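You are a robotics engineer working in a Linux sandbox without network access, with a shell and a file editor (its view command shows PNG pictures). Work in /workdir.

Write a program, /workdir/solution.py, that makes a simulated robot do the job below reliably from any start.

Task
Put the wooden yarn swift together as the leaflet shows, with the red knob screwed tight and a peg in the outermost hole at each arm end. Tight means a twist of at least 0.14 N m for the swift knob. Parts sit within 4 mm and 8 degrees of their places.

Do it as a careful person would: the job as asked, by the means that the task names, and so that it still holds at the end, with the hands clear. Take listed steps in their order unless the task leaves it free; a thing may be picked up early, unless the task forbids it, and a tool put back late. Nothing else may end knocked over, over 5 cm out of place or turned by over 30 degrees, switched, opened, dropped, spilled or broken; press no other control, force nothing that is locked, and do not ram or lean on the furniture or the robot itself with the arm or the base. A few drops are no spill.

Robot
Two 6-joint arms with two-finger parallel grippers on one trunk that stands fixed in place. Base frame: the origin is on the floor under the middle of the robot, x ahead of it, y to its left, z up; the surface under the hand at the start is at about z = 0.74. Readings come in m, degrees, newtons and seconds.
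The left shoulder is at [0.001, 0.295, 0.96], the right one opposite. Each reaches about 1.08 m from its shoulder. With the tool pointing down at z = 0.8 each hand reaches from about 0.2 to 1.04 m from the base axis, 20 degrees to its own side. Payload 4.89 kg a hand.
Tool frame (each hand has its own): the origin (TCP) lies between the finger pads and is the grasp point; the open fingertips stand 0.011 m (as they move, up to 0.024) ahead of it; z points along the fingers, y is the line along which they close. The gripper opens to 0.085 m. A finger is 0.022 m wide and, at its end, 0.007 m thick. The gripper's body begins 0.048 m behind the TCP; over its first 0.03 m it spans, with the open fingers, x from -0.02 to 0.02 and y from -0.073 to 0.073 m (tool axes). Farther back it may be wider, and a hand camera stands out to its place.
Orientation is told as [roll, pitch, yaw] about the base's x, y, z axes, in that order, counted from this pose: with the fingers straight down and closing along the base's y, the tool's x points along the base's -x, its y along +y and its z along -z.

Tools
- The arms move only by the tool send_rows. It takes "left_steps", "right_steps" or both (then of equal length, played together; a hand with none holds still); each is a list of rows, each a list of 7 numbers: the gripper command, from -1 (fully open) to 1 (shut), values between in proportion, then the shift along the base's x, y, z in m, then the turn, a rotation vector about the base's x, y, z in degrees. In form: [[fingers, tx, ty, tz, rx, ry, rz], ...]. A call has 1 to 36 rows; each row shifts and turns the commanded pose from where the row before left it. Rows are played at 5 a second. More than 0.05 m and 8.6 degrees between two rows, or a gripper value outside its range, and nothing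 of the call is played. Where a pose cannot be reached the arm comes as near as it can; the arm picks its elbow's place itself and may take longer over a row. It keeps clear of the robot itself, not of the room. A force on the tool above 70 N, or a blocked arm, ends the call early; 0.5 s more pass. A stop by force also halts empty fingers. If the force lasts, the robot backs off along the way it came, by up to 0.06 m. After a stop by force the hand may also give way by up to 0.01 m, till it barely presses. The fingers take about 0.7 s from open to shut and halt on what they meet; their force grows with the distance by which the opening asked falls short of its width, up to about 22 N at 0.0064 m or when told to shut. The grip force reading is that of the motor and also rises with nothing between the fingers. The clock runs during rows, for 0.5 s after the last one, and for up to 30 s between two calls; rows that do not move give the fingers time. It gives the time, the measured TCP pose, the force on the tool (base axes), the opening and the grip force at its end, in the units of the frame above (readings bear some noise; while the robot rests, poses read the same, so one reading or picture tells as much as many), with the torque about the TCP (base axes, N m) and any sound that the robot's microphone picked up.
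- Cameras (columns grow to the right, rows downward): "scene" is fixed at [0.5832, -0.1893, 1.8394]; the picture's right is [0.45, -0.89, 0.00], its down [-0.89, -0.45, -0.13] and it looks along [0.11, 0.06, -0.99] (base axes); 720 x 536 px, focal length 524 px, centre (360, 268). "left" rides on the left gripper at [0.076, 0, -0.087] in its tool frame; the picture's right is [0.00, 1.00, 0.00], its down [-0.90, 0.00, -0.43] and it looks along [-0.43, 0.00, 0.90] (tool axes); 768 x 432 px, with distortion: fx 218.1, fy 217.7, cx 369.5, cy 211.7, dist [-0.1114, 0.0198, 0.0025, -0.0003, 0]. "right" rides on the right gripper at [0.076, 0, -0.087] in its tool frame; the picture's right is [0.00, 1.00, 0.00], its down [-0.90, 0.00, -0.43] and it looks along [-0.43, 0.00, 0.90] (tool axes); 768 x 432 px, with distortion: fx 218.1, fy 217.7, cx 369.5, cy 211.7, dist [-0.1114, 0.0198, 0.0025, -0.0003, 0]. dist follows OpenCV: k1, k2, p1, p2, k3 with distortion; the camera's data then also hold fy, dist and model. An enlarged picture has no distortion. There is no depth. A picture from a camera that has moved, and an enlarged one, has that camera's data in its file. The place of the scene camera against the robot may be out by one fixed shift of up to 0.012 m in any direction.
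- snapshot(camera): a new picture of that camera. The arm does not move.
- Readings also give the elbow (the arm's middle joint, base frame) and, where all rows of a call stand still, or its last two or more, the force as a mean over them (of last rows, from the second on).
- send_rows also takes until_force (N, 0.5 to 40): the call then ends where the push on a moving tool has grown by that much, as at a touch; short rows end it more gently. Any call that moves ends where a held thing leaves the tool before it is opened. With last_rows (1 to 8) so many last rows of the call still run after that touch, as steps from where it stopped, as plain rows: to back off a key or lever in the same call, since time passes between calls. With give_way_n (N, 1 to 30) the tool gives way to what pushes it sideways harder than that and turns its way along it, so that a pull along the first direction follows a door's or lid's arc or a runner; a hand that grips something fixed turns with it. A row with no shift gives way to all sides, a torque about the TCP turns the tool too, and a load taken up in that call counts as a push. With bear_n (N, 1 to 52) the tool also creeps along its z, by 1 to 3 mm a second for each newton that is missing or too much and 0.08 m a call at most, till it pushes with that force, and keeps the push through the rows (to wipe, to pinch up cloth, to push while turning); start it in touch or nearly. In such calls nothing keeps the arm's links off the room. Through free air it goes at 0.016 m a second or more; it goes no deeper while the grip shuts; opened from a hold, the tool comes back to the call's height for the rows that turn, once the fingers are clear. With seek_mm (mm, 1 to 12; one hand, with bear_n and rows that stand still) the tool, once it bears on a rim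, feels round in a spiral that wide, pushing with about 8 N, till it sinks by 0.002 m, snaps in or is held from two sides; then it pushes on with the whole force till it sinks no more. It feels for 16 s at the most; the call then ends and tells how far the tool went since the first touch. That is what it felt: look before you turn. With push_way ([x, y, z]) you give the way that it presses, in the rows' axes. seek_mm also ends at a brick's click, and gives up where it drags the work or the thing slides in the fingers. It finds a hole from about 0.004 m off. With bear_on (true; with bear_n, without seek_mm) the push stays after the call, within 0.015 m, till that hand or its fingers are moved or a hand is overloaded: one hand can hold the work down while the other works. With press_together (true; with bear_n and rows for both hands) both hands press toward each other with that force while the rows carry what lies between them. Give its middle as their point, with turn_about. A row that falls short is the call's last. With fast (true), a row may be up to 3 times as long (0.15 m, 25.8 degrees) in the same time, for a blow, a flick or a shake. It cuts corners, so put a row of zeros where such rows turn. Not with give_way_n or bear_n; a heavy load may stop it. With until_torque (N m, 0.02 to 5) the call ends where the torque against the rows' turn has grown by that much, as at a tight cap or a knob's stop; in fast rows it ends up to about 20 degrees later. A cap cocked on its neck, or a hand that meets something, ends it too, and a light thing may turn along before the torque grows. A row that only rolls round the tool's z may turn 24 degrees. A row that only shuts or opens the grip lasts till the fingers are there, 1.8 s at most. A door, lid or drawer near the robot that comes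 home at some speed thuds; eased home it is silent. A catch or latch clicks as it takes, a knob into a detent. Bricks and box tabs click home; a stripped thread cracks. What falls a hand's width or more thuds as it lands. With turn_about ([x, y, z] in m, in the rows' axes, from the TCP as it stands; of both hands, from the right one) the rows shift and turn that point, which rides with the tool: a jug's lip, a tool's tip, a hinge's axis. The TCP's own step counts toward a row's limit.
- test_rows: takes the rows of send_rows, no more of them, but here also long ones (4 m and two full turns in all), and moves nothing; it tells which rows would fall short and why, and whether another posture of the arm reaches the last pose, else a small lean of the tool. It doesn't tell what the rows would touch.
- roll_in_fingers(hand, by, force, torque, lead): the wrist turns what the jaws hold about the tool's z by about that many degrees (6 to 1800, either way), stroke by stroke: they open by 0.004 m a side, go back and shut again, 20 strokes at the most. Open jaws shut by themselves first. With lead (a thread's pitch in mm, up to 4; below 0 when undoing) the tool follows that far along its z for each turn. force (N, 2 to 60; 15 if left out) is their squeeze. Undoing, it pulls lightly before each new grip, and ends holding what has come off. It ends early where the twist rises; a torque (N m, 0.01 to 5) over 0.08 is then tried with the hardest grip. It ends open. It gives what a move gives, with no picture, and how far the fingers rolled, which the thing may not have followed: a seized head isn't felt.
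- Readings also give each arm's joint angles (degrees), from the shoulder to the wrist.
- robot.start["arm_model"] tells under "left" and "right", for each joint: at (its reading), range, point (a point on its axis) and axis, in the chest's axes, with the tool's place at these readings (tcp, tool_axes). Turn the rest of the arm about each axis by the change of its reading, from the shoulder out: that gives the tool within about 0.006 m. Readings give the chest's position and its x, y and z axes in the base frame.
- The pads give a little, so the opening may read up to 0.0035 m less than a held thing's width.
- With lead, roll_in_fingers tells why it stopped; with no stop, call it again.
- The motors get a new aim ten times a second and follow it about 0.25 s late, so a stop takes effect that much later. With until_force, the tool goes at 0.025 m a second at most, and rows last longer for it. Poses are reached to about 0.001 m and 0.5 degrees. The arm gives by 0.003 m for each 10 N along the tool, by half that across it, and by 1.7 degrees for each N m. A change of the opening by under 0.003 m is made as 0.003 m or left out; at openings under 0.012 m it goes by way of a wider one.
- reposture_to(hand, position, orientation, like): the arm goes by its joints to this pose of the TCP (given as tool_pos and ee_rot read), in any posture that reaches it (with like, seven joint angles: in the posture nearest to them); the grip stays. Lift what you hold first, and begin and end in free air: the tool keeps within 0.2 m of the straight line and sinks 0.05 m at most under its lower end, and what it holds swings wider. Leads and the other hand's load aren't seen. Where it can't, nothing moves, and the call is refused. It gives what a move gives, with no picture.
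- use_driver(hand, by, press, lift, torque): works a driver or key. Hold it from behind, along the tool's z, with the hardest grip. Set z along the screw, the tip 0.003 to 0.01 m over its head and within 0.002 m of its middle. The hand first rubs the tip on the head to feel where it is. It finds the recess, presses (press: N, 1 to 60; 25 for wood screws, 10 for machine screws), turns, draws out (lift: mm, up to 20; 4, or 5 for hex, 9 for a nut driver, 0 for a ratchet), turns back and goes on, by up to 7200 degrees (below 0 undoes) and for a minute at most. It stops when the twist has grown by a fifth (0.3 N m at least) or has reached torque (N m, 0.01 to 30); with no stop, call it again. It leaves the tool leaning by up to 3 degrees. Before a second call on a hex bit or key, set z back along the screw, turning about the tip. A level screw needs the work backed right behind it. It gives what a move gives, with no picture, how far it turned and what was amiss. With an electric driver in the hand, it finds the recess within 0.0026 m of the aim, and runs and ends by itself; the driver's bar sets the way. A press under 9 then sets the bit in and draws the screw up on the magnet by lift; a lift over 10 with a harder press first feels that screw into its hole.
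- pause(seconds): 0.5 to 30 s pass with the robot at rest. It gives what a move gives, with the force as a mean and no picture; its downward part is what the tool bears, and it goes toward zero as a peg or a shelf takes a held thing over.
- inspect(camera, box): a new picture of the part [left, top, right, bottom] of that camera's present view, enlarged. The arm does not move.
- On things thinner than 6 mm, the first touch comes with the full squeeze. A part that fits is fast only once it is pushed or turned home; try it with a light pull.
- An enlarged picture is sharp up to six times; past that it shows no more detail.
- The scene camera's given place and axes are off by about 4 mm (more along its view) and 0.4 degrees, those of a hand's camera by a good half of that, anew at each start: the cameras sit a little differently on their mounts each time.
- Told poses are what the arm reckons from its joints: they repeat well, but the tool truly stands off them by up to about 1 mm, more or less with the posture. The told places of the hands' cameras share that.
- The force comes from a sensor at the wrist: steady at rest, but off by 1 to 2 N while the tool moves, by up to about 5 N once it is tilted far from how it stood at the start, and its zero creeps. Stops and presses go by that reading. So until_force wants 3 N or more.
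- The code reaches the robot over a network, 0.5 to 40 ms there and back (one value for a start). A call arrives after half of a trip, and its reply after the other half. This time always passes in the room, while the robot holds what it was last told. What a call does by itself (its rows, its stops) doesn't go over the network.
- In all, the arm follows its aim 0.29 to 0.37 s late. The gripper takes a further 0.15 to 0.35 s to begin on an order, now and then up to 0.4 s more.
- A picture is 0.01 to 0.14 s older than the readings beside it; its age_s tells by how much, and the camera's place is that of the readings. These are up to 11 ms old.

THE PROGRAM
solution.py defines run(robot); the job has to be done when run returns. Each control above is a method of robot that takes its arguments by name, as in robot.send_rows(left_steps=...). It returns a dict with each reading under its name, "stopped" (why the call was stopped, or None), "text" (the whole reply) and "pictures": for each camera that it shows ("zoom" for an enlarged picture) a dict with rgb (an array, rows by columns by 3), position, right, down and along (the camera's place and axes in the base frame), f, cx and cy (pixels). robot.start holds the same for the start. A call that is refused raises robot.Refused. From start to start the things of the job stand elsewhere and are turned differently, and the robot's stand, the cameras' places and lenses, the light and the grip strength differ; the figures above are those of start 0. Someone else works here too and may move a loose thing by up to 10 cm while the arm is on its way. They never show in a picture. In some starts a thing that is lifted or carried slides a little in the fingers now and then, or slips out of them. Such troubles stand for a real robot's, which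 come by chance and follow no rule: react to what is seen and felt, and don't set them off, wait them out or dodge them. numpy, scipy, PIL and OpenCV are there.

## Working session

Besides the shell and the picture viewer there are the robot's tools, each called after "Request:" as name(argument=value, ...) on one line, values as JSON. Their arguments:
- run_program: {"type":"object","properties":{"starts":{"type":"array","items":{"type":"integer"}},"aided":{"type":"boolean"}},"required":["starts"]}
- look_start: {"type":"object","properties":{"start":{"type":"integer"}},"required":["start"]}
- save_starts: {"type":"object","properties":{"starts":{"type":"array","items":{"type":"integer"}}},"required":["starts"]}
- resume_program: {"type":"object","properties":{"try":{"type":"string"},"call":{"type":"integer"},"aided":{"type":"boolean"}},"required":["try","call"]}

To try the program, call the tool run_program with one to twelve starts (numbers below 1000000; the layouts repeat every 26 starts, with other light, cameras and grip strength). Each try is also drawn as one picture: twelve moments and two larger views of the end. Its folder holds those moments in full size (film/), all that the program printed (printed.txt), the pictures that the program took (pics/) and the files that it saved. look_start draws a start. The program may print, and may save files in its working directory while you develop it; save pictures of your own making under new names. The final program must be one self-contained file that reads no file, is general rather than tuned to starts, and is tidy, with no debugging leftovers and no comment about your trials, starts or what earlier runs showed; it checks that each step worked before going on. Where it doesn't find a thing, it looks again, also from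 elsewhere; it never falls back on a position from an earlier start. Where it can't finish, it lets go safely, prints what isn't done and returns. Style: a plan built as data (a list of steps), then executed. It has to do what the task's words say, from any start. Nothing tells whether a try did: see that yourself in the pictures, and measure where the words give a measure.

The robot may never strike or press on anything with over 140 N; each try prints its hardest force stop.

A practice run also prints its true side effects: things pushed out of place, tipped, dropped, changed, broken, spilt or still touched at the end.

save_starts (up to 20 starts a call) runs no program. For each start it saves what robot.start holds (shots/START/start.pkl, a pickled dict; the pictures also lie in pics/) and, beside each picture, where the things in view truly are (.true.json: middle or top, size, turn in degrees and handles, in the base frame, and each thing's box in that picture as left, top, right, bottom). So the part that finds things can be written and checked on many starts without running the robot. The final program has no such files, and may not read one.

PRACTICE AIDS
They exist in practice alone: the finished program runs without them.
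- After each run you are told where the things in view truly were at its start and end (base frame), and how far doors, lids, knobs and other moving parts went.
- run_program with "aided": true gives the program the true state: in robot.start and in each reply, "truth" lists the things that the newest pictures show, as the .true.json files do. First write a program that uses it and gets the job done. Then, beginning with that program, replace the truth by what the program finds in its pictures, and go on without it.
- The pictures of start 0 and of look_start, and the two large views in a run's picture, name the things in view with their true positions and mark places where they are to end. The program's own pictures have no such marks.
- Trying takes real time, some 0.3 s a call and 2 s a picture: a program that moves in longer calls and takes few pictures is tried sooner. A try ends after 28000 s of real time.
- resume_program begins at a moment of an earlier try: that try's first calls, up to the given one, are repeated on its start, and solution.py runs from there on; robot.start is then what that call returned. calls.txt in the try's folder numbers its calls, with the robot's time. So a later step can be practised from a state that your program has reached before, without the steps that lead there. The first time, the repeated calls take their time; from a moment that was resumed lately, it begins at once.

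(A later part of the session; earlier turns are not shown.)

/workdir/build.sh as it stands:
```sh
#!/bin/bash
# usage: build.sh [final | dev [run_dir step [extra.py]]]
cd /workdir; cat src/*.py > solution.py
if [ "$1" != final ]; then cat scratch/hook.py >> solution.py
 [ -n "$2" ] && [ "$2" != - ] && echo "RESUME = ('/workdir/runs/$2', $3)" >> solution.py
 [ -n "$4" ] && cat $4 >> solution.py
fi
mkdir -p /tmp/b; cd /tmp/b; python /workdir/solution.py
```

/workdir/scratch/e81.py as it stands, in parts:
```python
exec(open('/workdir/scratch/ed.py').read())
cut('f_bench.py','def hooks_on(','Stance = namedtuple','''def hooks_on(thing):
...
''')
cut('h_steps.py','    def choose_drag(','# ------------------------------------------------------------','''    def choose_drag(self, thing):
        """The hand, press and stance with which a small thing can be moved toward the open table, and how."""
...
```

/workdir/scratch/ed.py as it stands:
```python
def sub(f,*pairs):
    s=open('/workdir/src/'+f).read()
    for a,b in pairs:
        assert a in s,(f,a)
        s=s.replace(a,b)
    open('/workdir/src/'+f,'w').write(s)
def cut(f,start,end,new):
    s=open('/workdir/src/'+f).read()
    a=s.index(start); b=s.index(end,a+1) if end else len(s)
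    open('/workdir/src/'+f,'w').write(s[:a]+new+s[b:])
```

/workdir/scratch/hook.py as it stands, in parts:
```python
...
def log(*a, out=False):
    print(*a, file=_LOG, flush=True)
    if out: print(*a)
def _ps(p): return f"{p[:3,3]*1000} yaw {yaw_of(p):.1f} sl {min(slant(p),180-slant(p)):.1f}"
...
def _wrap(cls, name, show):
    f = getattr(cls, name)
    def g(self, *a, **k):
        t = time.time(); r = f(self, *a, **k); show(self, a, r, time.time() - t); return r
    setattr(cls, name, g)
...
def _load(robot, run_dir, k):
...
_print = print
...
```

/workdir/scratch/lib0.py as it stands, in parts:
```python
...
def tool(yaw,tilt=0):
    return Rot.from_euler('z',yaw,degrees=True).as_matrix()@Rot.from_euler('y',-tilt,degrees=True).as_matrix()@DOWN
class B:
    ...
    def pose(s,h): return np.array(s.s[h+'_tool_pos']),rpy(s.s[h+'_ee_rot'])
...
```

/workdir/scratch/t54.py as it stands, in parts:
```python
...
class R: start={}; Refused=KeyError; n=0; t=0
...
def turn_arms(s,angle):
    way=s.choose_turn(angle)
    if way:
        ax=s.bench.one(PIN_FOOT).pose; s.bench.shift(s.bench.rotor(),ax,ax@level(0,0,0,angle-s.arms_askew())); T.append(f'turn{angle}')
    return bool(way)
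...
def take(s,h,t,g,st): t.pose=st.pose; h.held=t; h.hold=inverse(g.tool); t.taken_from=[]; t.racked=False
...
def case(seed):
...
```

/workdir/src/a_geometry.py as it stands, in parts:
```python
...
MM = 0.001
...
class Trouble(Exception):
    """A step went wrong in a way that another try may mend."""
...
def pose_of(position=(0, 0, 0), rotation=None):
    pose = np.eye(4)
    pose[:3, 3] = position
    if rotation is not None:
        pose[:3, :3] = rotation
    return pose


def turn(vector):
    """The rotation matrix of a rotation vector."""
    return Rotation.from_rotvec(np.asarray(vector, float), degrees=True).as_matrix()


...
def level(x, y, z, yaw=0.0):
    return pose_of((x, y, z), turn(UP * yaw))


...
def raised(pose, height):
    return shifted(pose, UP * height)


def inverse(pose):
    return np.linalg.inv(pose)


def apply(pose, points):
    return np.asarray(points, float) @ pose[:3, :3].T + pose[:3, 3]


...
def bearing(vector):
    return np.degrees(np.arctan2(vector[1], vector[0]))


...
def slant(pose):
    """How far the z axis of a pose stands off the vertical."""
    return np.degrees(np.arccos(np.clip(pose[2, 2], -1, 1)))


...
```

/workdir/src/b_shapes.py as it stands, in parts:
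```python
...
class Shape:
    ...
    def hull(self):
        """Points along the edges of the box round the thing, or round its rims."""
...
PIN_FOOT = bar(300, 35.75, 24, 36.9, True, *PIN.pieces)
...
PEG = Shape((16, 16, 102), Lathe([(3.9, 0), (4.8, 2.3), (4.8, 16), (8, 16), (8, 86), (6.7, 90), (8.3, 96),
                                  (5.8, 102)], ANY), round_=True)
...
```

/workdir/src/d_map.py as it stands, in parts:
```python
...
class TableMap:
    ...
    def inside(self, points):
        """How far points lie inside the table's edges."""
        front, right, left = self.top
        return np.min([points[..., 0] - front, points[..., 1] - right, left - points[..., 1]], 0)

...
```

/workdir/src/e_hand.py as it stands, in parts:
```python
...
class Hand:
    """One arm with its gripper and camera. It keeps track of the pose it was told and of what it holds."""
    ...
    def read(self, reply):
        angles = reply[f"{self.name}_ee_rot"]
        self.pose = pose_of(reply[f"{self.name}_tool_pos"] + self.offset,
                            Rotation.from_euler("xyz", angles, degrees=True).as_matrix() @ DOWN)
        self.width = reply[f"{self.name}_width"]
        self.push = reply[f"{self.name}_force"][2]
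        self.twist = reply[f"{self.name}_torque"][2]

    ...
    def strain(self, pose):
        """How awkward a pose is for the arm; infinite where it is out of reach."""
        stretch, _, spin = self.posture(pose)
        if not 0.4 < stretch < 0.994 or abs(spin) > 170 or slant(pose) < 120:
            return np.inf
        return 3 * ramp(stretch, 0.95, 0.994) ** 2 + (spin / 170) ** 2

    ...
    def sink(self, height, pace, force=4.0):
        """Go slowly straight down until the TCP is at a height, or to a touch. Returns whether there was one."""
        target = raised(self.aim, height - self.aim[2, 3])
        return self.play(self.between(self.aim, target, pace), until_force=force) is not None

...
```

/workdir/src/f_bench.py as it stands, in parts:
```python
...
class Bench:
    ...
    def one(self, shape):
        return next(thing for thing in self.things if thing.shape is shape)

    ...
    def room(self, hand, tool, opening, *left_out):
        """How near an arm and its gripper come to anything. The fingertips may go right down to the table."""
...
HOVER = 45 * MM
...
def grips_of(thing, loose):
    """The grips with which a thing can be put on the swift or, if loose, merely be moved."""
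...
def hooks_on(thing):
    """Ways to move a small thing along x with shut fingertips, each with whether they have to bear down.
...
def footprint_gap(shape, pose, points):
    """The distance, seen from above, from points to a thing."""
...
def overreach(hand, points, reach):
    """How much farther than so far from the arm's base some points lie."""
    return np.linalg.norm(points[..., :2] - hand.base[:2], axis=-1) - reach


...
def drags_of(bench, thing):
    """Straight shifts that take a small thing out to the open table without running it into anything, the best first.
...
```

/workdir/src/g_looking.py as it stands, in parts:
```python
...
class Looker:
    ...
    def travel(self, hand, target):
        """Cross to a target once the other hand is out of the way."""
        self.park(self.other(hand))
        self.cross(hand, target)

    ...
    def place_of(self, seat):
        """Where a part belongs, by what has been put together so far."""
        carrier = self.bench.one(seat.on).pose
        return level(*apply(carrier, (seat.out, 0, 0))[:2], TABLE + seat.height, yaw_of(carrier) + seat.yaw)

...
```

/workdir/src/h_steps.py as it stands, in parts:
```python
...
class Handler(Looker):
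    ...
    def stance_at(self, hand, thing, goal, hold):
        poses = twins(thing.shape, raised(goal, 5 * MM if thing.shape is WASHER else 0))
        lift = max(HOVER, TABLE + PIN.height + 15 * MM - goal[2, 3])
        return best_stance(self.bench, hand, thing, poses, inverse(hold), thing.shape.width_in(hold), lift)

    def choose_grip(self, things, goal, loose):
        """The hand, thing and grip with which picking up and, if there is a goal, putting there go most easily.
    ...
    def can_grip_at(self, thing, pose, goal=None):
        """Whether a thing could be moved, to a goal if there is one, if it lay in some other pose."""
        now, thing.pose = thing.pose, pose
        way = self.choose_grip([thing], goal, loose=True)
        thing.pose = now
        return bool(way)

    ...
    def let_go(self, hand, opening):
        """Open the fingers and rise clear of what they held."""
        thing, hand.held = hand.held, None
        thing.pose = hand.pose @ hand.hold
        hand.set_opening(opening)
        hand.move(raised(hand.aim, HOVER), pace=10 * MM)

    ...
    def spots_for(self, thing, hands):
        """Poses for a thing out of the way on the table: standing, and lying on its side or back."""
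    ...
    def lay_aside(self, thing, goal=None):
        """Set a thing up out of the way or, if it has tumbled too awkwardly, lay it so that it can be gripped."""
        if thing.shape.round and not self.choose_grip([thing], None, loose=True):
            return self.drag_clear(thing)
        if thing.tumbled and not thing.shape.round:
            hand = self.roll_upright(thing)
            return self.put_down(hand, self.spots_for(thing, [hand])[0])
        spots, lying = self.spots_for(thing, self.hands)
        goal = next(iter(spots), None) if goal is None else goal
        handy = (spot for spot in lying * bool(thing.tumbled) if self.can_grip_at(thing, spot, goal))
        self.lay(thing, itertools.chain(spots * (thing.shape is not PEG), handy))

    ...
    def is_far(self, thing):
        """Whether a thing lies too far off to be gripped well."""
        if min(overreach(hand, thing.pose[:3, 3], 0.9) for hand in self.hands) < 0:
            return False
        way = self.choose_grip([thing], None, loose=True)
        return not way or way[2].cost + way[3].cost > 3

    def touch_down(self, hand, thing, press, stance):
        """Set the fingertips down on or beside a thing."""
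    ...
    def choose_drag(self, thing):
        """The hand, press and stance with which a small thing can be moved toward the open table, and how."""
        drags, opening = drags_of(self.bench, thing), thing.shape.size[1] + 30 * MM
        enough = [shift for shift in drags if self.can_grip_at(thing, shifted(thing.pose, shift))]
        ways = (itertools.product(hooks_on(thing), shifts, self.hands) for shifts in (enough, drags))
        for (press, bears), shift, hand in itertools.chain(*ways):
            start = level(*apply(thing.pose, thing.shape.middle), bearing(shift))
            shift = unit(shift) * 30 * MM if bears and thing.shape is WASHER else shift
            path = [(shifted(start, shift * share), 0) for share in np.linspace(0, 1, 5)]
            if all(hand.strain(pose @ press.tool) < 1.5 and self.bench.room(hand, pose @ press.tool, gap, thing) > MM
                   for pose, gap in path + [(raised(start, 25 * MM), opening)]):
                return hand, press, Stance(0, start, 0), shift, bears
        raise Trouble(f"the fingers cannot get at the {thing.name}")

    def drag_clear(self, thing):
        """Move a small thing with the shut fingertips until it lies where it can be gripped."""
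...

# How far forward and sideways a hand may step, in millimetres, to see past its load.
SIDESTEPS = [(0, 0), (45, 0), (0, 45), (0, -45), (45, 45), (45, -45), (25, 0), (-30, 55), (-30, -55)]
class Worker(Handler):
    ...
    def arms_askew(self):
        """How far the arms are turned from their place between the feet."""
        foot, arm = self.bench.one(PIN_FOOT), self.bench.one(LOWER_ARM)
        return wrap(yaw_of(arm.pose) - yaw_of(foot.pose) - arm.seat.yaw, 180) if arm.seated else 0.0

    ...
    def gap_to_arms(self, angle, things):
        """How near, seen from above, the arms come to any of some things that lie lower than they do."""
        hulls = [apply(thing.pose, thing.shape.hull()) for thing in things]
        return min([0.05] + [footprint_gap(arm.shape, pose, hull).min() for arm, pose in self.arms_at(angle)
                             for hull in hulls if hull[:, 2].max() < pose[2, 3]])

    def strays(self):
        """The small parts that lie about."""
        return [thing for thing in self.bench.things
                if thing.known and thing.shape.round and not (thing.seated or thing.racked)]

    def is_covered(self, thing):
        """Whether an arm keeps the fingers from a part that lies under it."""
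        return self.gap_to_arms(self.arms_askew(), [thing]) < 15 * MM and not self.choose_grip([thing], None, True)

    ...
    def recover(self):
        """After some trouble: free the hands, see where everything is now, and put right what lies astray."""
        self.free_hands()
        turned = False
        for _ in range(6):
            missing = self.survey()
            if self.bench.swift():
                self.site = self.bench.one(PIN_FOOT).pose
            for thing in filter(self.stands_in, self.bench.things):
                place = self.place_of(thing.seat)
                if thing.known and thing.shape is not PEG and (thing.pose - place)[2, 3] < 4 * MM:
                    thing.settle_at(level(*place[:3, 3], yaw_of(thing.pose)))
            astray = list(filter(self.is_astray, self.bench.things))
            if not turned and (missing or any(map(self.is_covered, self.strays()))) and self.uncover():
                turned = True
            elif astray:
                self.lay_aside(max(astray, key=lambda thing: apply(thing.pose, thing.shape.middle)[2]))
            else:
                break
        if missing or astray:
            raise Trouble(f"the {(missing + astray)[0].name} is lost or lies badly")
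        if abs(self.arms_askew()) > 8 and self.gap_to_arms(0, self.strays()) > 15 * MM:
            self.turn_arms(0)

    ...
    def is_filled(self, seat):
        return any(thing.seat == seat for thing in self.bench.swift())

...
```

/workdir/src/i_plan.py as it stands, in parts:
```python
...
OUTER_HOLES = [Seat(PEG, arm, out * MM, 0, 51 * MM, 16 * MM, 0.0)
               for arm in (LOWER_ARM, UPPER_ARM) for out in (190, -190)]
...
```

```bash
cd /workdir; cp -r src backups/src_pre078; python - <<'E'
exec(open('/workdir/scratch/ed.py').read())
sub('h_steps.py',
("for shifts in (enough, drags))\n", "for shifts in (enough, drags * (thing.shape is not PEG)))\n"),
("""        ways = (itertools.product(hooks_on(thing), shifts, self.hands) for shifts in (enough, drags * (thing.shape is not PEG)))
""","""        choices = [enough] if thing.shape is PEG else [enough, drags]
        ways = (itertools.product(hooks_on(thing), shifts, self.hands) for shifts in choices)
"""),
("return self.gap_to_arms(self.arms_askew(), [thing]) < 15 * MM and not", "return self.gap_to_arms(self.arms_askew(), [thing]) < 45 * MM and not"),
)
E
./build.sh dev; cat scratch/dev.py | head -30; cd /tmp/b; (timeout 560 python /workdir/scratch/t54.py - 2 13 30 137 141 6 > /tmp/b/fa.txt 2>&1 &  timeout 560 python /workdir/scratch/t54.py - 129 102 114 123 125 147 > /tmp/b/fb.txt 2>&1; wait); cat /tmp/b/fa.txt /tmp/b/fb.txt
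```

```text
import sys,glob,json,time,pickle
import numpy as np
from PIL import Image
for f in sorted(glob.glob('/workdir/src/*.py')): exec(compile(open(f).read(),f,'exec'))
np.set_printoptions(precision=2,suppress=True,linewidth=170)
def pic(path):
    d=json.load(open(path.replace('.png','.json')))
    for k in ('position','right','down','along','dist'):
        if k in d: d[k]=np.array(d[k],float)
    d['rgb']=np.array(Image.open(path).convert('RGB')); return d
def draw(view,items,others=(),scale=1):
    im=cv2.resize(view.rgb.astype(np.uint8),None,fx=scale,fy=scale,interpolation=cv2.INTER_CUBIC)
    col=[(255,255,0),(0,255,0),(0,255,255),(255,0,255),(0,128,255)]
    for sh,pose in items:
        e,px,n=view.edges(sh,pose,others)
        for p,q,k in zip(px,n,e.kinds):
            p=(p+0.5)*scale-0.5
            cv2.line(im,tuple((p*16).astype(int)),tuple(((p+q*3)*16).astype(int)),col[k],1,cv2.LINE_AA,4)
    return im
def sheet(ims,cols,out):
    h=max(i.shape[0] for i in ims); w=max(i.shape[1] for i in ims)
    W=np.zeros((h*((len(ims)+cols-1)//cols),w*cols,3),np.uint8)
    for k,i in enumerate(ims): W[k//cols*h:k//cols*h+i.shape[0],k%cols*w:k%cols*w+i.shape[1]]=i
    Image.fromarray(W).save(out)
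def show(f): return f"{f.pose[:3,3]*1000} yaw {yaw_of(f.pose):.2f} slant {slant(f.pose):.2f} score {f.score:.2f} "+' '.join(f'{k}:{v:.2f}' for k,v in sorted(f.marks.items()))
def dec(e):
    if isinstance(e,str): return globals()[e]
    if isinstance(e,tuple): return gripper_shape(e[1])
    return group(np.eye(4),[(dec(a),b) for a,b in e])
_idx={}
ok   2 077_start105 15 free [-56. -77.   8.] 82 turn35 !noget turn-35 lay 9s
FAIL 13 077_start107 17 foot [-49. -68.   8.] -59 turn35 !noget turn-35 !noget turn35 !noget 11s
FAIL 30 /060_start64 14 foot [-84. -31.   8.] 0 turn35 !noget turn-35 !noget turn35 !noget 10s
FAIL 137 /060_start71 17 foot [-31. -86.   8.] -95 turn-35 !noget turn35 !noget turn-35 !noget 13s
FAIL 141 /060_start69 16 prop [-57.  41.  22.] 14 turn35 !noget turn0 !noget turn35 !noget 17s
FAIL 6 /060_start70 16 free [157. 159.   8.] -24 turn35 !noget !noget !noget 3s
FAIL 129 /060_start72 15 free [235.  35.   8.] -35 !noget !noget !noget 1s
ok   102 /060_start70 14 foot [ 30. 125.   8.] -83 turn-25 !noget turn0 drag70/25 lay 22s
FAIL 114 /060_start65 16 free [  58. -120.    8.] 135 turn25 turn0 !noget turn25 turn0 !noget turn25 turn0 !noget 14s
FAIL 123 /060_start63 16 foot [30. 72.  8.] -86 turn35 !noget turn-35 !noget turn35 !noget 26s
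FAIL 125 /060_start70 17 foot [ 65. 130.   8.] -139 turn-25 turn0 !noget turn-25 turn0 !noget turn-25 turn0 !noget 11s
ok   147 /060_start63 17 free [ 85. 175.   8.] -135 turn-35 turn0 lay 4s
```

```bash
cd /workdir; python - <<'E'
exec(open('/workdir/scratch/ed.py').read())
sub('h_steps.py',
("return self.gap_to_arms(self.arms_askew(), [thing]) < 45 * MM and not", "return self.gap_to_arms(self.arms_askew(), [thing]) < SHADE and not"),
("self.gap_to_arms(0, self.strays()) > 15 * MM", "self.gap_to_arms(0, self.strays()) > SHADE"),
("# How far forward and sideways a hand may step", "# How near, seen from above, an arm of the swift has to be to a part on the table to keep the fingers from it.\nSHADE = 45 * MM\n\n# How far forward and sideways a hand may step"),
)
E
./build.sh dev; cd /tmp/b; (timeout 560 python /workdir/scratch/t54.py 100 130 > /tmp/b/fa.txt 2>&1 &  timeout 560 python /workdir/scratch/t54.py 130 160 > /tmp/b/fb.txt 2>&1; wait); cat /tmp/b/fa.txt /tmp/b/fb.txt
```

```text
ok   100 077_start103 17 foot [72. 64.  8.] -58 turn35 lay 6s
ok   101 /060_start68 17 rack [213.   3.   8.] 67 drag80/0 5s
ok   102 /060_start70 14 foot [ 30. 125.   8.] -83 turn-25 !noget turn0 drag70/25 lay 24s
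ok   103 /060_start72 15 free [-82. 216.   8.] -6 lay 1s
ok   104 /060_start74 17 free [ 224. -127.    8.] -178 lay 1s
ok   105 /060_start67 16 foot [  74. -102.    8.] -163  2s
ok   106 /060_start72 17 free [134. 143.   8.] -161 turn-35 1s
ok   107 /060_start64 16 free [ 55. 192.   8.] 27 lay 2s
ok   108 /060_start63 17 foot [ 82. -79.   8.] 95 turn-35 lay 3s
ok   109 /060_start72 16 free [ 164. -143.    8.] 31 lay 2s
ok   110 /060_start73 17 foot [ 62. -91.   8.] 134 turn25 lay 5s
ok   111 /060_start71 14 free [ 224. -118.    8.] 134 lay 2s
ok   112 /060_start66 14 free [ -94. -239.    8.] -128  0s
ok   113 /060_start67 14 free [-108.  142.    8.] -119 turn35 1s
ok   114 /060_start65 16 free [  58. -120.    8.] 135 turn25 lay 3s
ok   115 /060_start73 16 prop [ -54. -124.   22.] -36  2s
ok   116 /060_start67 14 free [ 94. 103.   8.] 165  1s
ok   117 /060_start65 17 free [-118.  -59.    8.] 21 turn35 lay 5s
ok   118 /060_start69 17 foot [76. 68.  8.] -3 turn-35 !noget turn35 14s
ok   119 /060_start70 17 free [-128.  126.    8.] -87 turn-35 2s
ok   120 /060_start68 17 free [-186.   21.    8.] -69 lay 3s
ok   121 /060_start67 16 free [168.  35.   8.] -71  1s
ok   122 077_start105 17 prop [66. 51. 22.] 58 turn25 drag50/0 drag90/25 lay 11s
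FAIL 123 /060_start63 16 foot [30. 72.  8.] -86 turn35 !noget turn-35 !noget turn35 !noget 25s
ok   124 077_start105 17 free [-58. 251.   8.] 138  0s
ok   125 /060_start70 17 foot [ 65. 130.   8.] -139 turn-25 drag30/25 lay 7s
ok   126 /060_start68 14 free [-77. 130.   8.] 148 turn25 lay 7s
ok   127 /060_start71 14 free [-215.  110.    8.] 159  1s
ok   128 077_start100 16 free [ 178. -145.    8.] 151 lay 4s
FAIL 129 /060_start72 15 free [235.  35.   8.] -35 !noget !noget !noget 1s
ok   130 077_start100 15 free [131.  33.   8.] 175 turn25 drag100/0 lay 13s
ok   131 /060_start70 16 free [184. 141.   8.] -89  0s
ok   132 077_start105 14 rack [ 475. -259.    8.] -13 lay 1s
ok   133 /060_start71 17 free [244.  39.   8.] 68 lay 2s
ok   134 077_start103 17 free [-74.  75.   8.] -73 turn-35 drag30/0 lay 16s
ok   135 /060_start71 16 free [254.  42.   8.] 126 lay 2s
ok   136 077_start110 14 free [  79. -101.    8.] -153 turn35 lay 2s
FAIL 137 /060_start71 17 foot [-31. -86.   8.] -95 turn-35 !noget turn35 !noget turn-35 !noget 13s
ok   138 /060_start73 16 free [198. -65.   8.] -20  0s
ok   139 /060_start70 15 free [-167.   85.    8.] 46 lay 1s
ok   140 /060_start73 16 free [-161.  -45.    8.] 92 lay 4s
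FAIL 141 /060_start69 16 prop [-57.  41.  22.] 14 turn35 !noget turn0 !noget turn35 !noget 17s
ok   142 /060_start63 14 free [ 210. -138.    8.] 11  0s
ok   143 077_start107 15 free [ 142. -146.    8.] 30  1s
ok   144 /060_start68 17 free [-136.   80.    8.] 143  2s
ok   145 /060_start71 16 foot [  71. -117.    8.] -25 turn25 2s
ok   146 077_start105 17 free [ 76. 235.   8.] 166  0s
ok   147 /060_start63 17 free [ 85. 175.   8.] -135 turn-35 lay 2s
ok   148 /060_start64 16 free [120. 214.   8.] -151  0s
ok   149 /060_start68 14 free [-196.   60.    8.] -112  0s
FAIL 150 /060_start71 14 foot [107.  78.   8.] 87 turn25 !there is no way to move the peg !there is no way to move the peg !there is no way to move the peg 193s
ok   151 077_start100 15 free [ 98. -52.   8.] 3  2s
ok   152 /060_start74 14 rack [505. -97.   8.] -100 turn0 0s
ok   153 /060_start74 17 free [-79. 212.   8.] -142 turn35 1s
ok   154 /060_start68 16 free [ 91. -81.   8.] -99 turn-35 lay 4s
ok   155 /060_start64 15 free [-56. 229.   8.] 150  0s
ok   156 077_start110 14 free [-81. -69.   8.] -168 turn-35 drag50/0 12s
ok   157 /060_start63 15 free [229. -31.   8.] -28  0s
ok   158 /060_start70 17 free [-130.  161.    8.] -22 turn35 1s
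ok   159 077_start105 17 free [  48. -154.    8.] -63  1s
```

```bash
cd /tmp/b; cat > /workdir/scratch/t55.py <<'E'
import sys; sys.argv=sys.argv[:1]
exec(open('/workdir/scratch/t54.py').read())
w,peg,mode,run,k=case(150)
w.turn_arms(25)
way=w.choose_grip([peg],None,True)
_print(way[0].name, way[2].cost, way[3].cost, 'tool', _ps(way[3].pose@way[2].tool), 'slant', slant(way[3].pose@way[2].tool), way[2].tool)
spots,lying=w.spots_for(peg,w.hands)
_print(len(spots),len(lying), [s[:2,3].round(3) for s in spots])
free=[x for x in OUTER_HOLES if not w.is_filled(x)]
seat=max(free,key=lambda seat:w.place_of(seat)[0,3]-sum(o.on is seat.on for o in free))
goal=w.place_of(seat)
_print('goal',_ps(goal), 'peg', _ps(peg.pose))
for sp in lying[:24]:
    _print(_ps(sp), w.can_grip_at(peg,sp,goal), bool(w.choose_grip([peg],sp,True)))
E
timeout 500 python /workdir/scratch/t55.py; sed -n 95,180p /workdir/src/f_bench.py; sed -n 200,260p /workdir/src/f_bench.py
```

```text
right 1.6 0.6489825443776749 tool [ 876.2 -107.   765.5] yaw -138.6 sl 0.0 slant 180.0 [[-0. -0.  1. -0.]
 [-0.  1. -0.  0.]
 [-1. -0. -0.  0.]
 [ 0.  0.  0.  1.]]
10 120 [array([0.9, 0.1]), array([0.9, 0.2]), array([0.9, 0.2]), array([0.8, 0.2]), array([0.8, 0.2]), array([0.9, 0.2]), array([0.7, 0.2]), array([0.8, 0.2]), array([0.9, 0.3]), array([0.8, 0.3])]
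goal [918.   -5.1 791. ] yaw 24.8 sl 0.0 peg [ 838.7 -140.1  748. ] yaw 41.4 sl 90.0
[821.5 140.  748. ] yaw 0.0 sl 90.0 False False
[828.3 114.5 748. ] yaw 30.0 sl 90.0 False False
[847.   95.8 748. ] yaw 60.0 sl 90.0 True False
[872.5  89.  748. ] yaw 90.0 sl 90.0 True False
[898.   95.8 748. ] yaw -240.0 sl 90.0 True False
[916.7 114.5 748. ] yaw -210.0 sl 90.0 True False
[923.5 140.  748. ] yaw -180.0 sl 90.0 True False
[916.7 165.5 748. ] yaw -150.0 sl 90.0 True False
[898.  184.2 748. ] yaw -120.0 sl 90.0 True False
[872.5 191.  748. ] yaw -90.0 sl 90.0 True False
[847.  184.2 748. ] yaw -60.0 sl 90.0 False False
[828.3 165.5 748. ] yaw -30.0 sl 90.0 False False
[806.5 200.  748. ] yaw 0.0 sl 90.0 False False
[813.3 174.5 748. ] yaw 30.0 sl 90.0 False False
[832.  155.8 748. ] yaw 60.0 sl 90.0 True False
[857.5 149.  748. ] yaw 90.0 sl 90.0 True False
[883.  155.8 748. ] yaw -240.0 sl 90.0 True False
[901.7 174.5 748. ] yaw -210.0 sl 90.0 True False
[908.5 200.  748. ] yaw -180.0 sl 90.0 True False
[901.7 225.5 748. ] yaw -150.0 sl 90.0 True False
[883.  244.2 748. ] yaw -120.0 sl 90.0 True False
[857.5 251.  748. ] yaw -90.0 sl 90.0 True False
[832.  244.2 748. ] yaw -60.0 sl 90.0 False False
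[813.3 225.5 748. ] yaw -30.0 sl 90.0 False False
    def room_for(self, thing, pose, slide=0.0):
        """How near a carried thing comes to the table, and to other things even if it has slid so far down."""
        points = apply(pose, thing.shape.hull())
        swept = np.vstack([points, points - UP * slide]) if slide else points
        return min(self.gap(np.pad(swept, ((0, 0), (0, 1))), thing), points[:, 2].min() - TABLE)


# ---------------------------------------------------------------- ways to grip

HOVER = 45 * MM
DRAWN_BACK = pose_of((0, 0, -70 * MM))

# The tool's pose in the thing's axes, the opening of the fingers on it, and how awkward that is.
Grip = namedtuple("Grip", "tool width cost")

# The height at which the pads meet a thing, how far the fingertips reach below that, and the least height of the tips.
PADS = {SPACER: (14, 9, 3), KNOB: (15, 8, 3), WASHER: (1.5, 3, -4), PEG: (74, 23.5, 0)}

# How far the tool may lean either way in a grip that puts a round thing on the swift.
LEANS = {SPACER: (-35, 35), KNOB: (0, 0), WASHER: (-10, 10), PEG: (0, 35)}


def pitched_grip(shape, lean, pads, offset=0.0):
    """A grip across the thing's y, with the tool leaning about the line along which the fingers close."""
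    height, depth, lowest = np.array(pads) * MM
    slope = np.radians(abs(lean))
    depth = min(depth, (height - lowest - 11 * MM * np.sin(slope)) / np.cos(slope))
    tool = nudge(tool_pose((offset, 0, height), 0, lean), (0, 0, depth - reach_of_fingers(shape.size[1]), 0, 0, 0))
    return Grip(tool, shape.size[1], abs(lean) / 12)


def tumbled_grips(shape, pose):
    """Grips on a round thing that lies tilted, on its side or on its head: across it, or else on its two ends."""
    height, depth = PADS[shape][0], -1.5 if shape is WASHER else 6
    heights = (70, 50, 30, 85) if shape is PEG else [height]
    for at, way, lean in itertools.product(heights, (0, 180), (0, 20, -20, 35, -35, -45, -55)):
        point = apply(pose, UP * at * MM)
        grip = pitched_grip(shape, lean, ((point[2] - TABLE) / MM, depth, 0.8))
        if at > 60 or shape is not PEG or lean == 0:
            yield grip._replace(tool=inverse(pose) @ level(*point[:2], TABLE, yaw_of(pose) + way) @ grip.tool,
                                cost=grip.cost + abs(at - height) / 15)
    if shape in (SPACER, KNOB) and abs(slant(pose) - 90) < 10:
        middle = apply(pose, shape.middle)
        grip = pitched_grip(Shape(shape.size[[0, 2, 1]] / MM), 0, (0, 4, -10))
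        for way in (90, 270):
            yield grip._replace(tool=inverse(pose) @ level(*middle, yaw_of(pose) + way) @ grip.tool, cost=4)


def bar_grips(shape, ways):
    """Grips on an upright bar, each so far from its middle and with so much lean."""
    pads = (shape.height / MM / 2 + 2, shape.height / MM / 2 - 2, 3)
    return [pitched_grip(shape, lean, pads, offset * MM) for offset, lean in ways]


def rolled_grips(shape, quarters):
    """A grip from above on either half of a bar that lies rolled by so many quarter turns; the camera is outermost."""
    box = Shape((shape.size[[0, 2, 1]] if quarters % 2 else shape.size) / MM)
    frame, (grip,) = box.posed(shape.middle, turn((-90 * quarters, 0, 0))), bar_grips(box, [(-38, 0)])
    return [grip._replace(tool=frame @ level(0, 0, 0, yaw) @ grip.tool) for yaw in (0, 180)]


def grips_of(thing, loose):
    """The grips with which a thing can be put on the swift or, if loose, merely be moved."""
    shape = thing.shape
    if thing.tumbled and shape is WASHER and apply(thing.pose, shape.hull())[:, 2].min() < TABLE + 10 * MM:
        return []
    if thing.tumbled:
        return list(tumbled_grips(shape, thing.pose)) if shape.round else rolled_grips(shape, quarters_of(thing.pose))
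    if shape is WASHER and not thing.racked:
        return [pitched_grip(shape, 0, (1.5, -1.5, 0))]
    if shape.round:
        least, most = LEANS[shape] if not loose or shape in (WASHER, PEG) else (-55, 35)
        return [pitched_grip(shape, lean, PADS[shape]) for lean in (0, 10, -10, 18, -18, 26, -26, 35, -35, -45, -55)
                if least <= lean <= most]
    return bar_grips(shape, [(35, 0), (35, 12), (35, -12)] + [(-38, 0), (-38, 15), (-38, 28), (38, -28)] * loose)


def presses_on(shape):
    """Ways to set both fingertips on top of a bar, so as to slide it."""
    opening = 60 * MM
    for lean, twist in itertools.product((0, 18, 32, -32, -45, -55), (0, 12, -12)):
        tool = tool_pose((0, 0, 0), 90 + twist, lean)
        corner = apply(tool, (np.sign(lean) * 11 * MM, 0, reach_of_fingers(opening) + MM))
        yield Grip(shifted(tool, UP * shape.height - corner), opening, abs(lean) / 20 + abs(twist) / 12)




Stance = namedtuple("Stance", "cost pose opening")


def best_stance(bench, hand, thing, poses, tool, width, lift=HOVER):
    """Of several poses for a thing, the one where the hand has most reach and room, and the opening to use."""
    strains = [hand.strain(pose @ tool) + hand.strain(raised(pose @ tool, lift)) for pose in poses]
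    best = Stance(np.inf, None, None)
    for index in np.argsort(strains):
        if strains[index] >= best.cost:
            break
        low = poses[index] @ tool
        for margin in np.array([7, 4.5, 2.5]) * MM:
            opening = width + 2 * margin
            room = min(bench.room(hand, raised(low, height), gap, thing)
                       for height, gap in ((1.4 * MM, width), (0, opening), (0.02, opening), (0.045, opening)))
            cost = strains[index] + 6 * ramp(min(room, margin), 7 * MM, 0) ** 2 + ramp(room, 15 * MM, 0)
            if room > 1.5 * MM and cost < best.cost:
                best = Stance(cost, poses[index], opening)
            if room > margin:
                break
    return best


def meeting_pose(shape, tools):
    """Where in the air two hands can best grip a bar at once, given each one's tool pose in the bar's axes."""
    def cost(pose):
        first, second = (np.vstack(hand.hulls(pose @ tool, WIDEST)) for hand, tool in tools.items())
        gap = np.min(np.linalg.norm(first[:, None, :3] - second[:, :3], axis=-1) - first[:, 3:] - second[:, 3])
        strain = sum(hand.strain(pose @ tool) + hand.strain(pose @ tool @ DRAWN_BACK) for hand, tool in tools.items())
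        return strain - 15 * pose[0, 3] + 100 * (gap < 25 * MM)

    ahead, up = np.array([1, 0, 0]), unit(sum(tool[:3, 2] for tool in tools.values()) * (0, -1, -1))
    rotation = np.stack([ahead, np.cross(up, ahead), up])
    return min((shape.posed((x, 0, TABLE + 0.21), turn(UP * yaw) @ rotation)
                for x in (0.7, 0.65, 0.6, 0.55) for yaw in range(0, 360, 15)), key=cost)


# ---------------------------------------------------------------- where to build

# How many of the bars are on the swift by the time that a part is picked up; for other things, all of them.
BARS_BEFORE = {PIN_FOOT: 0, CROSS_FOOT: 1, SPACER: 2, LOWER_ARM: 2, UPPER_ARM: 3}


def footprint_gap(shape, pose, points):
    """The distance, seen from above, from points to a thing."""
    if shape.round:
        return np.linalg.norm(points[..., :2] - apply(pose, shape.middle)[:2], axis=-1) - shape.size[0] / 2
    local = (points[..., :2] - pose[:2, 3]) @ pose[:2, :2]
    if shape is LEAFLET:
        local = local - (LEAFLET.size[0] / 2, 0)
    return np.linalg.norm(np.maximum(np.abs(local) - shape.size[:2] / 2, 0), axis=-1)


def spine(shape, places, yaw=0.0):
    """For places (x, y, yaw), points along the middle line of a thing that lies there."""
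    half = (shape.size[0] - shape.size[1]) / 2 + 6 * MM * (not shape.round)
    angles = np.radians(places[:, 2] + yaw)
    steps = np.linspace(-half, half, 1 + int(half / 0.012))
    return places[:, None, :2] + steps[:, None] * np.stack([np.cos(angles), np.sin(angles)], 1)[:, None]
```

```bash
cd /workdir; sed -n 260,335p src/f_bench.py
```

```text
    return places[:, None, :2] + steps[:, None] * np.stack([np.cos(angles), np.sin(angles)], 1)[:, None]


def overreach(hand, points, reach):
    """How much farther than so far from the arm's base some points lie."""
    return np.linalg.norm(points[..., :2] - hand.base[:2], axis=-1) - reach


def places_on(bench, step, yaws):
    front, right, left = bench.map.top
    return np.array(list(itertools.product(np.arange(front, front + 0.42, step), np.arange(right, left, step), yaws)))


def choose_site(bench, hands):
    """The best spots to build on, each with the loose things that would be in the way there."""
    foot, rack = bench.one(PIN_FOOT), bench.one(RACK)
    places = np.vstack([[*foot.pose[:2, 3], yaw_of(foot.pose)], places_on(bench, 0.01, np.arange(0, 180, 7.5))])
    far = np.max([overreach(hand, places, 0.85) for hand in hands], 0)
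    moved = (np.arange(len(places)) > 0)[far < 0.035]
    places, far = places[far < 0.035], far[far < 0.035]
    bars = [(shape, spine(shape, places, yaw)) for shape, yaw in YAWS.items()]
    pegger = min(hands, key=lambda hand: overreach(hand, rack.pose[:3, 3], 0))
    farthest = np.max([overreach(pegger, points, 0.90).max(1) for _, points in bars[2:]], 0)
    inside = np.min([bench.map.inside(points).min(1) - shape.size[1] / 2 for shape, points in bars[:2]], 0)
    costs = 1.0 * moved + 2 * ramp(far, 0, 0.035) ** 2 + 3 * ramp(farthest, 0, 0.13) + 2 * ramp(inside, 0.05, 0.01) ** 2
    costs += ramp(np.min([bench.map.inside(points).min(1) for _, points in bars[2:]], 0), 0.04, -0.04)
    costs[(farthest > 0.13) | (inside < 0.008)] = np.inf
    blocked = {}
    for thing in (thing for thing in bench.things if thing is not foot and not thing.racked):
        gap = np.min([footprint_gap(thing.shape, thing.pose, points).min(1) - shape.size[1] / 2
                      for shape, points in bars[:BARS_BEFORE.get(thing.shape)]], 0)
        least = 0.03 if thing.shape in (RACK, LEAFLET) else 0.018
        crowding = 1.5 * ramp(gap, least + 0.035, least) ** 2
        blocked[thing] = gap < least
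        costs += np.where(blocked[thing], np.inf if thing.shape in (RACK, LEAFLET) else 4 - thing.shape.round, crowding)
    return [(level(*places[i, :2], TABLE, places[i, 2]), [thing for thing in blocked if blocked[thing][i]])
            for i in np.argsort(costs)[:400:10] if np.isfinite(costs[i])]


def outline_at(site, thing):
    """The bars of the swift that a loose thing has to keep out of the way of."""
    bars = list(YAWS.items())[:BARS_BEFORE.get(thing.shape)]
    return [] if site is None else [(shape, site @ level(0, 0, 0, yaw)) for shape, yaw in bars]


def free_spots(bench, hands, thing, kept_free):
    """Places to put a thing down, away from other things and from what is kept free, the handiest first."""
    shape = thing.shape
    places = places_on(bench, 0.015, [0] if shape.round else np.arange(0, 180, 10))
    places = places[np.min([overreach(hand, places, 0.86) for hand in hands], 0) < 0]
    points, half = spine(shape, places), shape.size[1:].max() / 2 if shape.round else shape.size[1] / 2
    gap = np.min([footprint_gap(*other, points).min(1) for other in bench.besides(thing) + kept_free], 0) - half
    inside = bench.map.inside(points).min(1) - half
    costs = 3 * ramp(gap, 0.06, 0.02) ** 2 + 2 * ramp(inside, 0.06, 0.01) ** 2 \
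        + 3 * np.linalg.norm(places[:, :2] - thing.pose[:2, 3], axis=1)
    costs[(gap < 0.02) | (inside < 0.01)] = np.inf
    return [level(*places[i, :2], TABLE, places[i, 2]) for i in np.argsort(costs)[:60:6] if np.isfinite(costs[i])]


def slides_of(bench, hands, thing):
    """Straight shifts that bring a far bar near, the best first, each with the things that lie in its way."""
    shape, found = thing.shape, []
    for way, length in itertools.product(range(100, 270, 10), np.arange(0.02, 0.25, 0.01)):
        places = np.array([[*(thing.pose[:3, 3] + along(way) * step)[:2], yaw_of(thing.pose)]
                           for step in np.arange(0.01, length + MM, 0.01)])
        far = min(overreach(hand, places[-1], 0.89) for hand in hands)
        if far < 0.025:
            gaps = {other: footprint_gap(other.shape, other.pose, spine(shape, places)).min() - shape.size[1] / 2
                    for other in bench.things if other.known and other is not thing and not other.racked}
            blockers = [other for other, gap in gaps.items() if gap < 8 * MM]
            if not any(other.seated or other.shape in (RACK, LEAFLET) for other in blockers):
                crowding = sum(ramp(gap, 0.03, 8 * MM) for gap in gaps.values())
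                cost = 10 * length + ramp(far, 0, 0.025) + crowding + 2 * len(blockers)
                found.append((cost, along(way) * length, blockers))
    return [entry[1:] for entry in sorted(found, key=lambda entry: entry[0])]
```

```bash
cd /workdir; python - <<'E'
exec(open('/workdir/scratch/ed.py').read())
sub('h_steps.py',
("""        if thing.shape.round and not self.choose_grip([thing], None, loose=True):
            return self.drag_clear(thing)
""","""        way = self.choose_grip([thing], None, loose=True)
        if thing.shape.round and not way:
            return self.drag_clear(thing)
"""),
("spots, lying = self.spots_for(thing, self.hands)\n", "spots, lying = self.spots_for(thing, way[:1] if thing.shape is PEG else self.hands)\n"),
)
E
./build.sh dev; cd /tmp/b; (timeout 570 python /workdir/scratch/t54.py 100 150 > /tmp/b/fa2.txt 2>&1 &  timeout 570 python /workdir/scratch/t54.py 150 200 > /tmp/b/fb2.txt 2>&1; wait); cat /tmp/b/fa2.txt /tmp/b/fb2.txt | grep -v "^ok.* [0-9]s$"; cat /tmp/b/fa2.txt /tmp/b/fb2.txt | cut -c1-4 | sort | uniq -c
```

```text
ok   102 /060_start70 14 foot [ 30. 125.   8.] -83 turn-25 !noget turn0 drag70/25 lay 21s
ok   118 /060_start69 17 foot [76. 68.  8.] -3 turn-35 !noget turn35 13s
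ok   122 077_start105 17 prop [66. 51. 22.] 58 turn25 drag50/0 drag90/25 lay 10s
FAIL 123 /060_start63 16 foot [30. 72.  8.] -86 turn35 !noget turn-35 !noget turn35 !noget 23s
FAIL 129 /060_start72 15 free [235.  35.   8.] -35 !noget !noget !noget 1s
ok   130 077_start100 15 free [131.  33.   8.] 175 turn25 drag100/0 lay 12s
ok   134 077_start103 17 free [-74.  75.   8.] -73 turn-35 drag30/0 lay 13s
FAIL 137 /060_start71 17 foot [-31. -86.   8.] -95 turn-35 !noget turn35 !noget turn-35 !noget 12s
FAIL 141 /060_start69 16 prop [-57.  41.  22.] 14 turn35 !noget turn0 !noget turn35 !noget 16s
ok   156 077_start110 14 free [-81. -69.   8.] -168 turn-35 drag50/0 11s
FAIL 160 /060_start64 16 foot [-73. -34.   8.] 170 turn35 !noget turn-35 !noget turn35 !noget 17s
ok   172 /060_start68 14 prop [ 54. -52.  22.] 139 turn35 drag60/0 lay 10s
FAIL 178 /060_start72 17 free [145. 152.   8.] 145 turn35 !noget !noget !noget 5s
FAIL 183 077_start110 17 free [-115. -217.    8.] -134 !noget !noget !noget 6s
ok   185 /060_start67 14 foot [-87. -41.   8.] 174 turn35 drag50/0 14s
      7 FAIL
     93 ok  
```

```bash
cd /tmp/b; cat > /workdir/scratch/t55.py <<'E'
import sys; sys.argv=sys.argv[:1]
exec(open('/workdir/scratch/t54.py').read())
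for seed in (6,129,178,183):
    w,peg,mode,run,k=case(seed)
    m=apply(peg.pose,PEG.middle)
    _print(seed,'mid',m.round(3),'axis',round(bearing(peg.pose[:3,2])),'over',[round(float(overreach(h,m,0)),3) for h in w.hands],'inside',w.bench.map.inside(m), 'top', w.bench.map.top)
    _print('   gaps',{t.name:round(float(footprint_gap(t.shape,t.pose,apply(peg.pose,PEG.hull())).min()*1000)) for t in w.bench.things if t is not peg and footprint_gap(t.shape,t.pose,apply(peg.pose,PEG.hull())).min()<0.08})
    _print('   drags',[ (d*1000).round()[:2].tolist() for d in drags_of(w.bench,peg)])
    for g in list(grips_of(peg,True)):
        s=[h.strain(peg.pose@g.tool) for h in w.hands]
        if np.isfinite(min(s)): _print('     grip cost',round(g.cost,1),'strain',np.round(s,1),'room',[round(w.bench.room(h,peg.pose@g.tool,g.width+5*MM,peg)*1000) for h in w.hands], 'lift', [round(h.strain(raised(peg.pose@g.tool,HOVER)),1) for h in w.hands])
E
timeout 500 python /workdir/scratch/t55.py
```

```text
6 mid [ 1.  -0.   0.7] axis -77 over [1.042, 1.007] inside 0.43096148428095227 top (np.float64(0.5625), np.float64(-0.7625000000000001), np.float64(0.44000000000000006))
   gaps {'lower arm': 4, 'leaflet': 38, 'peg': 17}
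   drags [[18.0, -78.0], [-22.0, 98.0], [15.0, -68.0], [-24.0, 107.0], [-20.0, 88.0], [-26.0, 117.0], [20.0, -88.0], [13.0, -59.0], [22.0, -98.0], [11.0, -49.0], [-9.0, 39.0], [-7.0, 29.0], [24.0, -107.0], [9.0, -39.0], [-18.0, 78.0], [7.0, -29.0], [-11.0, 49.0], [26.0, -117.0], [-13.0, 59.0], [-15.0, 68.0]]
129 mid [ 1.  -0.2  0.7] axis -81 over [1.094, 0.946] inside 0.4102676900821196 top (np.float64(0.565), np.float64(-0.7575000000000001), np.float64(0.4374999999999999))
   gaps {'lower arm': 75, 'pin foot': 56, 'leaflet': 44}
   drags [[5.0, -30.0], [-5.0, 30.0], [7.0, -39.0], [-7.0, 39.0], [8.0, -49.0], [-8.0, 49.0], [10.0, -59.0], [11.0, -69.0], [13.0, -79.0], [15.0, -89.0], [16.0, -99.0], [-10.0, 59.0], [18.0, -109.0], [20.0, -118.0], [-11.0, 69.0], [-13.0, 79.0], [-15.0, 89.0], [-16.0, 99.0], [-18.0, 109.0], [-20.0, 118.0]]
178 mid [ 1.  -0.   0.7] axis 100 over [1.038, 1.012] inside 0.42949265779241974 top (np.float64(0.565), np.float64(-0.7575000000000001), np.float64(0.4374999999999999))
   gaps {'lower arm': 0, 'leaflet': 30, 'peg': 9}
   drags [[-15.0, 89.0], [-17.0, 99.0], [-19.0, 108.0], [-13.0, 79.0], [-20.0, 118.0], [15.0, -89.0], [-12.0, 69.0], [-5.0, 30.0], [5.0, -30.0], [13.0, -79.0], [-7.0, 39.0], [7.0, -39.0], [-8.0, 49.0], [8.0, -49.0], [17.0, -99.0], [-10.0, 59.0], [10.0, -59.0], [12.0, -69.0], [19.0, -108.0], [20.0, -118.0]]
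183 mid [ 1.  -0.1  0.7] axis -39 over [1.06, 0.989] inside 0.42594205935468976 top (np.float64(0.565), np.float64(-0.76), np.float64(0.4425))
   gaps {'lower arm': 59, 'cross foot': 67, 'leaflet': 1, 'peg': 67}
   drags [[-23.0, 19.0], [-31.0, 25.0], [-39.0, 32.0], [-47.0, 38.0], [-54.0, 44.0], [-62.0, 50.0]]
     grip cost 4.8 strain [2.8 inf] room [-44, -53] lift [np.float64(2.1), np.float64(3.5)]
```

```bash
cd /workdir; grep -n "PIN_FOOT =\|CROSS_FOOT =\|^PEG\|LOWER_ARM =" -A2 src/b_shapes.py | head -30; grep -n "def twins" -A14 src/*.py; cat > scratch/x_beside.py <<'E'
_S = {}
def stage(w, k, out, aside):
    peg = next(t for t in w.bench.things if t.shape is PEG and t.racked)
    foot = w.bench.one(PIN_FOOT).pose
    ways = list(itertools.product((0, 90, 180, 270), (1, -1)))
    ways = ways[(3 * k) % 8:] + ways[:(3 * k) % 8]
    for yaw, side in ways:
        frame = foot @ level(0, 0, 0, yaw)
        spot = frame @ pose_of((out * MM, side * aside * MM, 4 * MM), turn((0, 22, 0)))
        lying = frame @ pose_of((out * MM, side * aside * MM, 8 * MM), turn((0, 90, 0)))
        if min(overreach(h, apply(lying, PEG.middle), 0.88) for h in w.hands) > 0: continue
        way = w.choose_grip([peg], spot, loose=False)
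        if way:
            break
    else:
        log('no staging', out=True); return
    hand = way[0]; w.take(*way)
    st = w.stance_at(hand, peg, spot, hand.hold); tool = st.pose @ inverse(hand.hold)
    w.travel(hand, raised(tool, 70 * MM)); hand.sink(tool[2, 3], 3 * MM, 3)
    w.let_go(hand, hand.width + 30 * MM)
    peg.pose, peg.doubted = lying, True
    log('STAGED', k, yaw, side, _ps(lying), out=True)
    w.recover()
def before(w, k):
    if k in (14, 15, 16) and k not in _S:
        _S[k] = 1
        try: stage(w, k, *{14: (85, 30), 15: (100, 31), 16: (75, 30)}[k])
        except Trouble as t: log('stage trouble', t, out=True)
    if k == 17:
        press = Hand.press
        def bad(self, *a, **kw):
            r = press(self, *a, **kw)
            Hand.press = press; log('INJECT trouble in twist', out=True); raise Trouble('injected')
        Hand.press = bad
_wrap(Handler, 'choose_drag', lambda s, a, r, t: log('   DRAG', r[0].name, (r[3] * 1000).round(), 'lean', round(180 - slant(r[1].tool)), _ps(a[0].pose), out=True))
_wrap(Worker, 'turn_arms', lambda s, a, r, t: log('   TURN', a[0], r, out=True))
E
cat > scratch/t56.py <<'E'
import sys; sys.argv=sys.argv[:1]
exec(open('/workdir/scratch/t54.py').read())
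for run in ('077_start107','077_start105','077_start110','077_start100','077_start103'):
    w=_load(R(),'/workdir/runs/'+run,14)
    peg = next(t for t in w.bench.things if t.shape is PEG and t.racked)
    foot = w.bench.one(PIN_FOOT).pose
    for out,aside in ((85,30),):
      for yaw, side in itertools.product((0, 90, 180, 270), (1, -1)):
        frame = foot @ level(0, 0, 0, yaw)
        spot = frame @ pose_of((out * MM, side * aside * MM, 4 * MM), turn((0, 22, 0)))
        lying = frame @ pose_of((out * MM, side * aside * MM, 8 * MM), turn((0, 90, 0)))
        _print(run,yaw,side,round(min(overreach(h, apply(lying, PEG.middle), 0.88) for h in w.hands),3), bool(w.choose_grip([peg], spot, loose=False)), w.can_grip_at(peg,lying))
E
cd /tmp/b; timeout 400 python /workdir/scratch/t56.py
```

```text
276:PIN_FOOT = bar(300, 35.75, 24, 36.9, True, *PIN.pieces)
277:CROSS_FOOT = bar(300, 35.75, 24, 36.9, False, Hole((0, 0, 24), 9.4))
278:LOWER_ARM = bar(419.7, 29.8, 18, 30.8, True, Hole((0, 0, 9), 9.1), *sockets())
279-UPPER_ARM = bar(419.7, 29.8, 18, 30.8, False, Hole((0, 0, 18), 9.1), *sockets())
280-SPACER = Shape((41.6, 41.6, 22), Lathe([(20.5, 0), (20.8, 0.3), (20.8, 21.7), (20.5, 22)], RED, creases=(3,)),
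--
286:PEG = Shape((16, 16, 102), Lathe([(3.9, 0), (4.8, 2.3), (4.8, 16), (8, 16), (8, 86), (6.7, 90), (8.3, 96),
287-                                  (5.8, 102)], ANY), round_=True)
288-RACK = Shape((104, 200, 22),
src/f_bench.py:35:def twins(shape, pose):
src/f_bench.py-36-    """The poses in which a thing looks the same as in this one and is gripped along a level line."""
src/f_bench.py-37-    poses = [pose @ level(0, 0, 0, yaw) for yaw in range(0, 360, 10 if shape.round else 180)]
src/f_bench.py-38-    return [twin for twin in poses if abs(twin[2, 1]) < 0.15 or not shape.round]
src/f_bench.py-39-
src/f_bench.py-40-
src/f_bench.py-41-def middle_of(shape, pose, margin=0.0):
src/f_bench.py-42-    """Points round the part of a thing that a close-up has to show."""
src/f_bench.py-43-    half = np.minimum(shape.size[:2] / 2, 0.11 if shape is RACK else 0.03) + margin
src/f_bench.py-44-    return apply(pose, list(itertools.product((-half[0], half[0]), (-half[1], half[1]), (0, shape.height))))
src/f_bench.py-45-
src/f_bench.py-46-
src/f_bench.py-47-class Bench:
src/f_bench.py-48-    """The table, the things on it and the room between them."""
src/f_bench.py-49-
077_start107 0 1 -0.047 True True
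077_start107 0 -1 -0.098 True True
077_start107 90 1 -0.015 True True
077_start107 90 -1 0.004 True True
077_start107 180 1 -0.203 True True
077_start107 180 -1 -0.144 True True
077_start107 270 1 -0.243 True True
077_start107 270 -1 -0.27 True True
077_start105 0 1 -0.08 True True
077_start105 0 -1 -0.132 True True
077_start105 90 1 -0.046 True True
077_start105 90 -1 -0.028 True True
077_start105 180 1 -0.232 True True
077_start105 180 -1 -0.173 True True
077_start105 270 1 -0.277 True True
077_start105 270 -1 -0.303 True True
077_start110 0 1 -0.159 True True
077_start110 0 -1 -0.105 True True
077_start110 90 1 -0.187 True True
077_start110 90 -1 -0.192 True True
077_start110 180 1 -0.078 True True
077_start110 180 -1 -0.135 True True
077_start110 270 1 0.037 True False
077_start110 270 -1 0.058 True True
077_start100 0 1 -0.131 True True
077_start100 0 -1 -0.082 True True
077_start100 90 1 -0.261 True True
077_start100 90 -1 -0.237 True True
077_start100 180 1 -0.126 True True
077_start100 180 -1 -0.185 True True
077_start100 270 1 0.016 True True
077_start100 270 -1 -0.001 True True
077_start103 0 1 -0.149 True True
077_start103 0 -1 -0.107 True True
077_start103 90 1 -0.242 True True
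077_start103 90 -1 -0.229 True True
077_start103 180 1 -0.086 True True
077_start103 180 -1 -0.146 True True
077_start103 270 1 0.036 True True
077_start103 270 -1 0.027 True False
```

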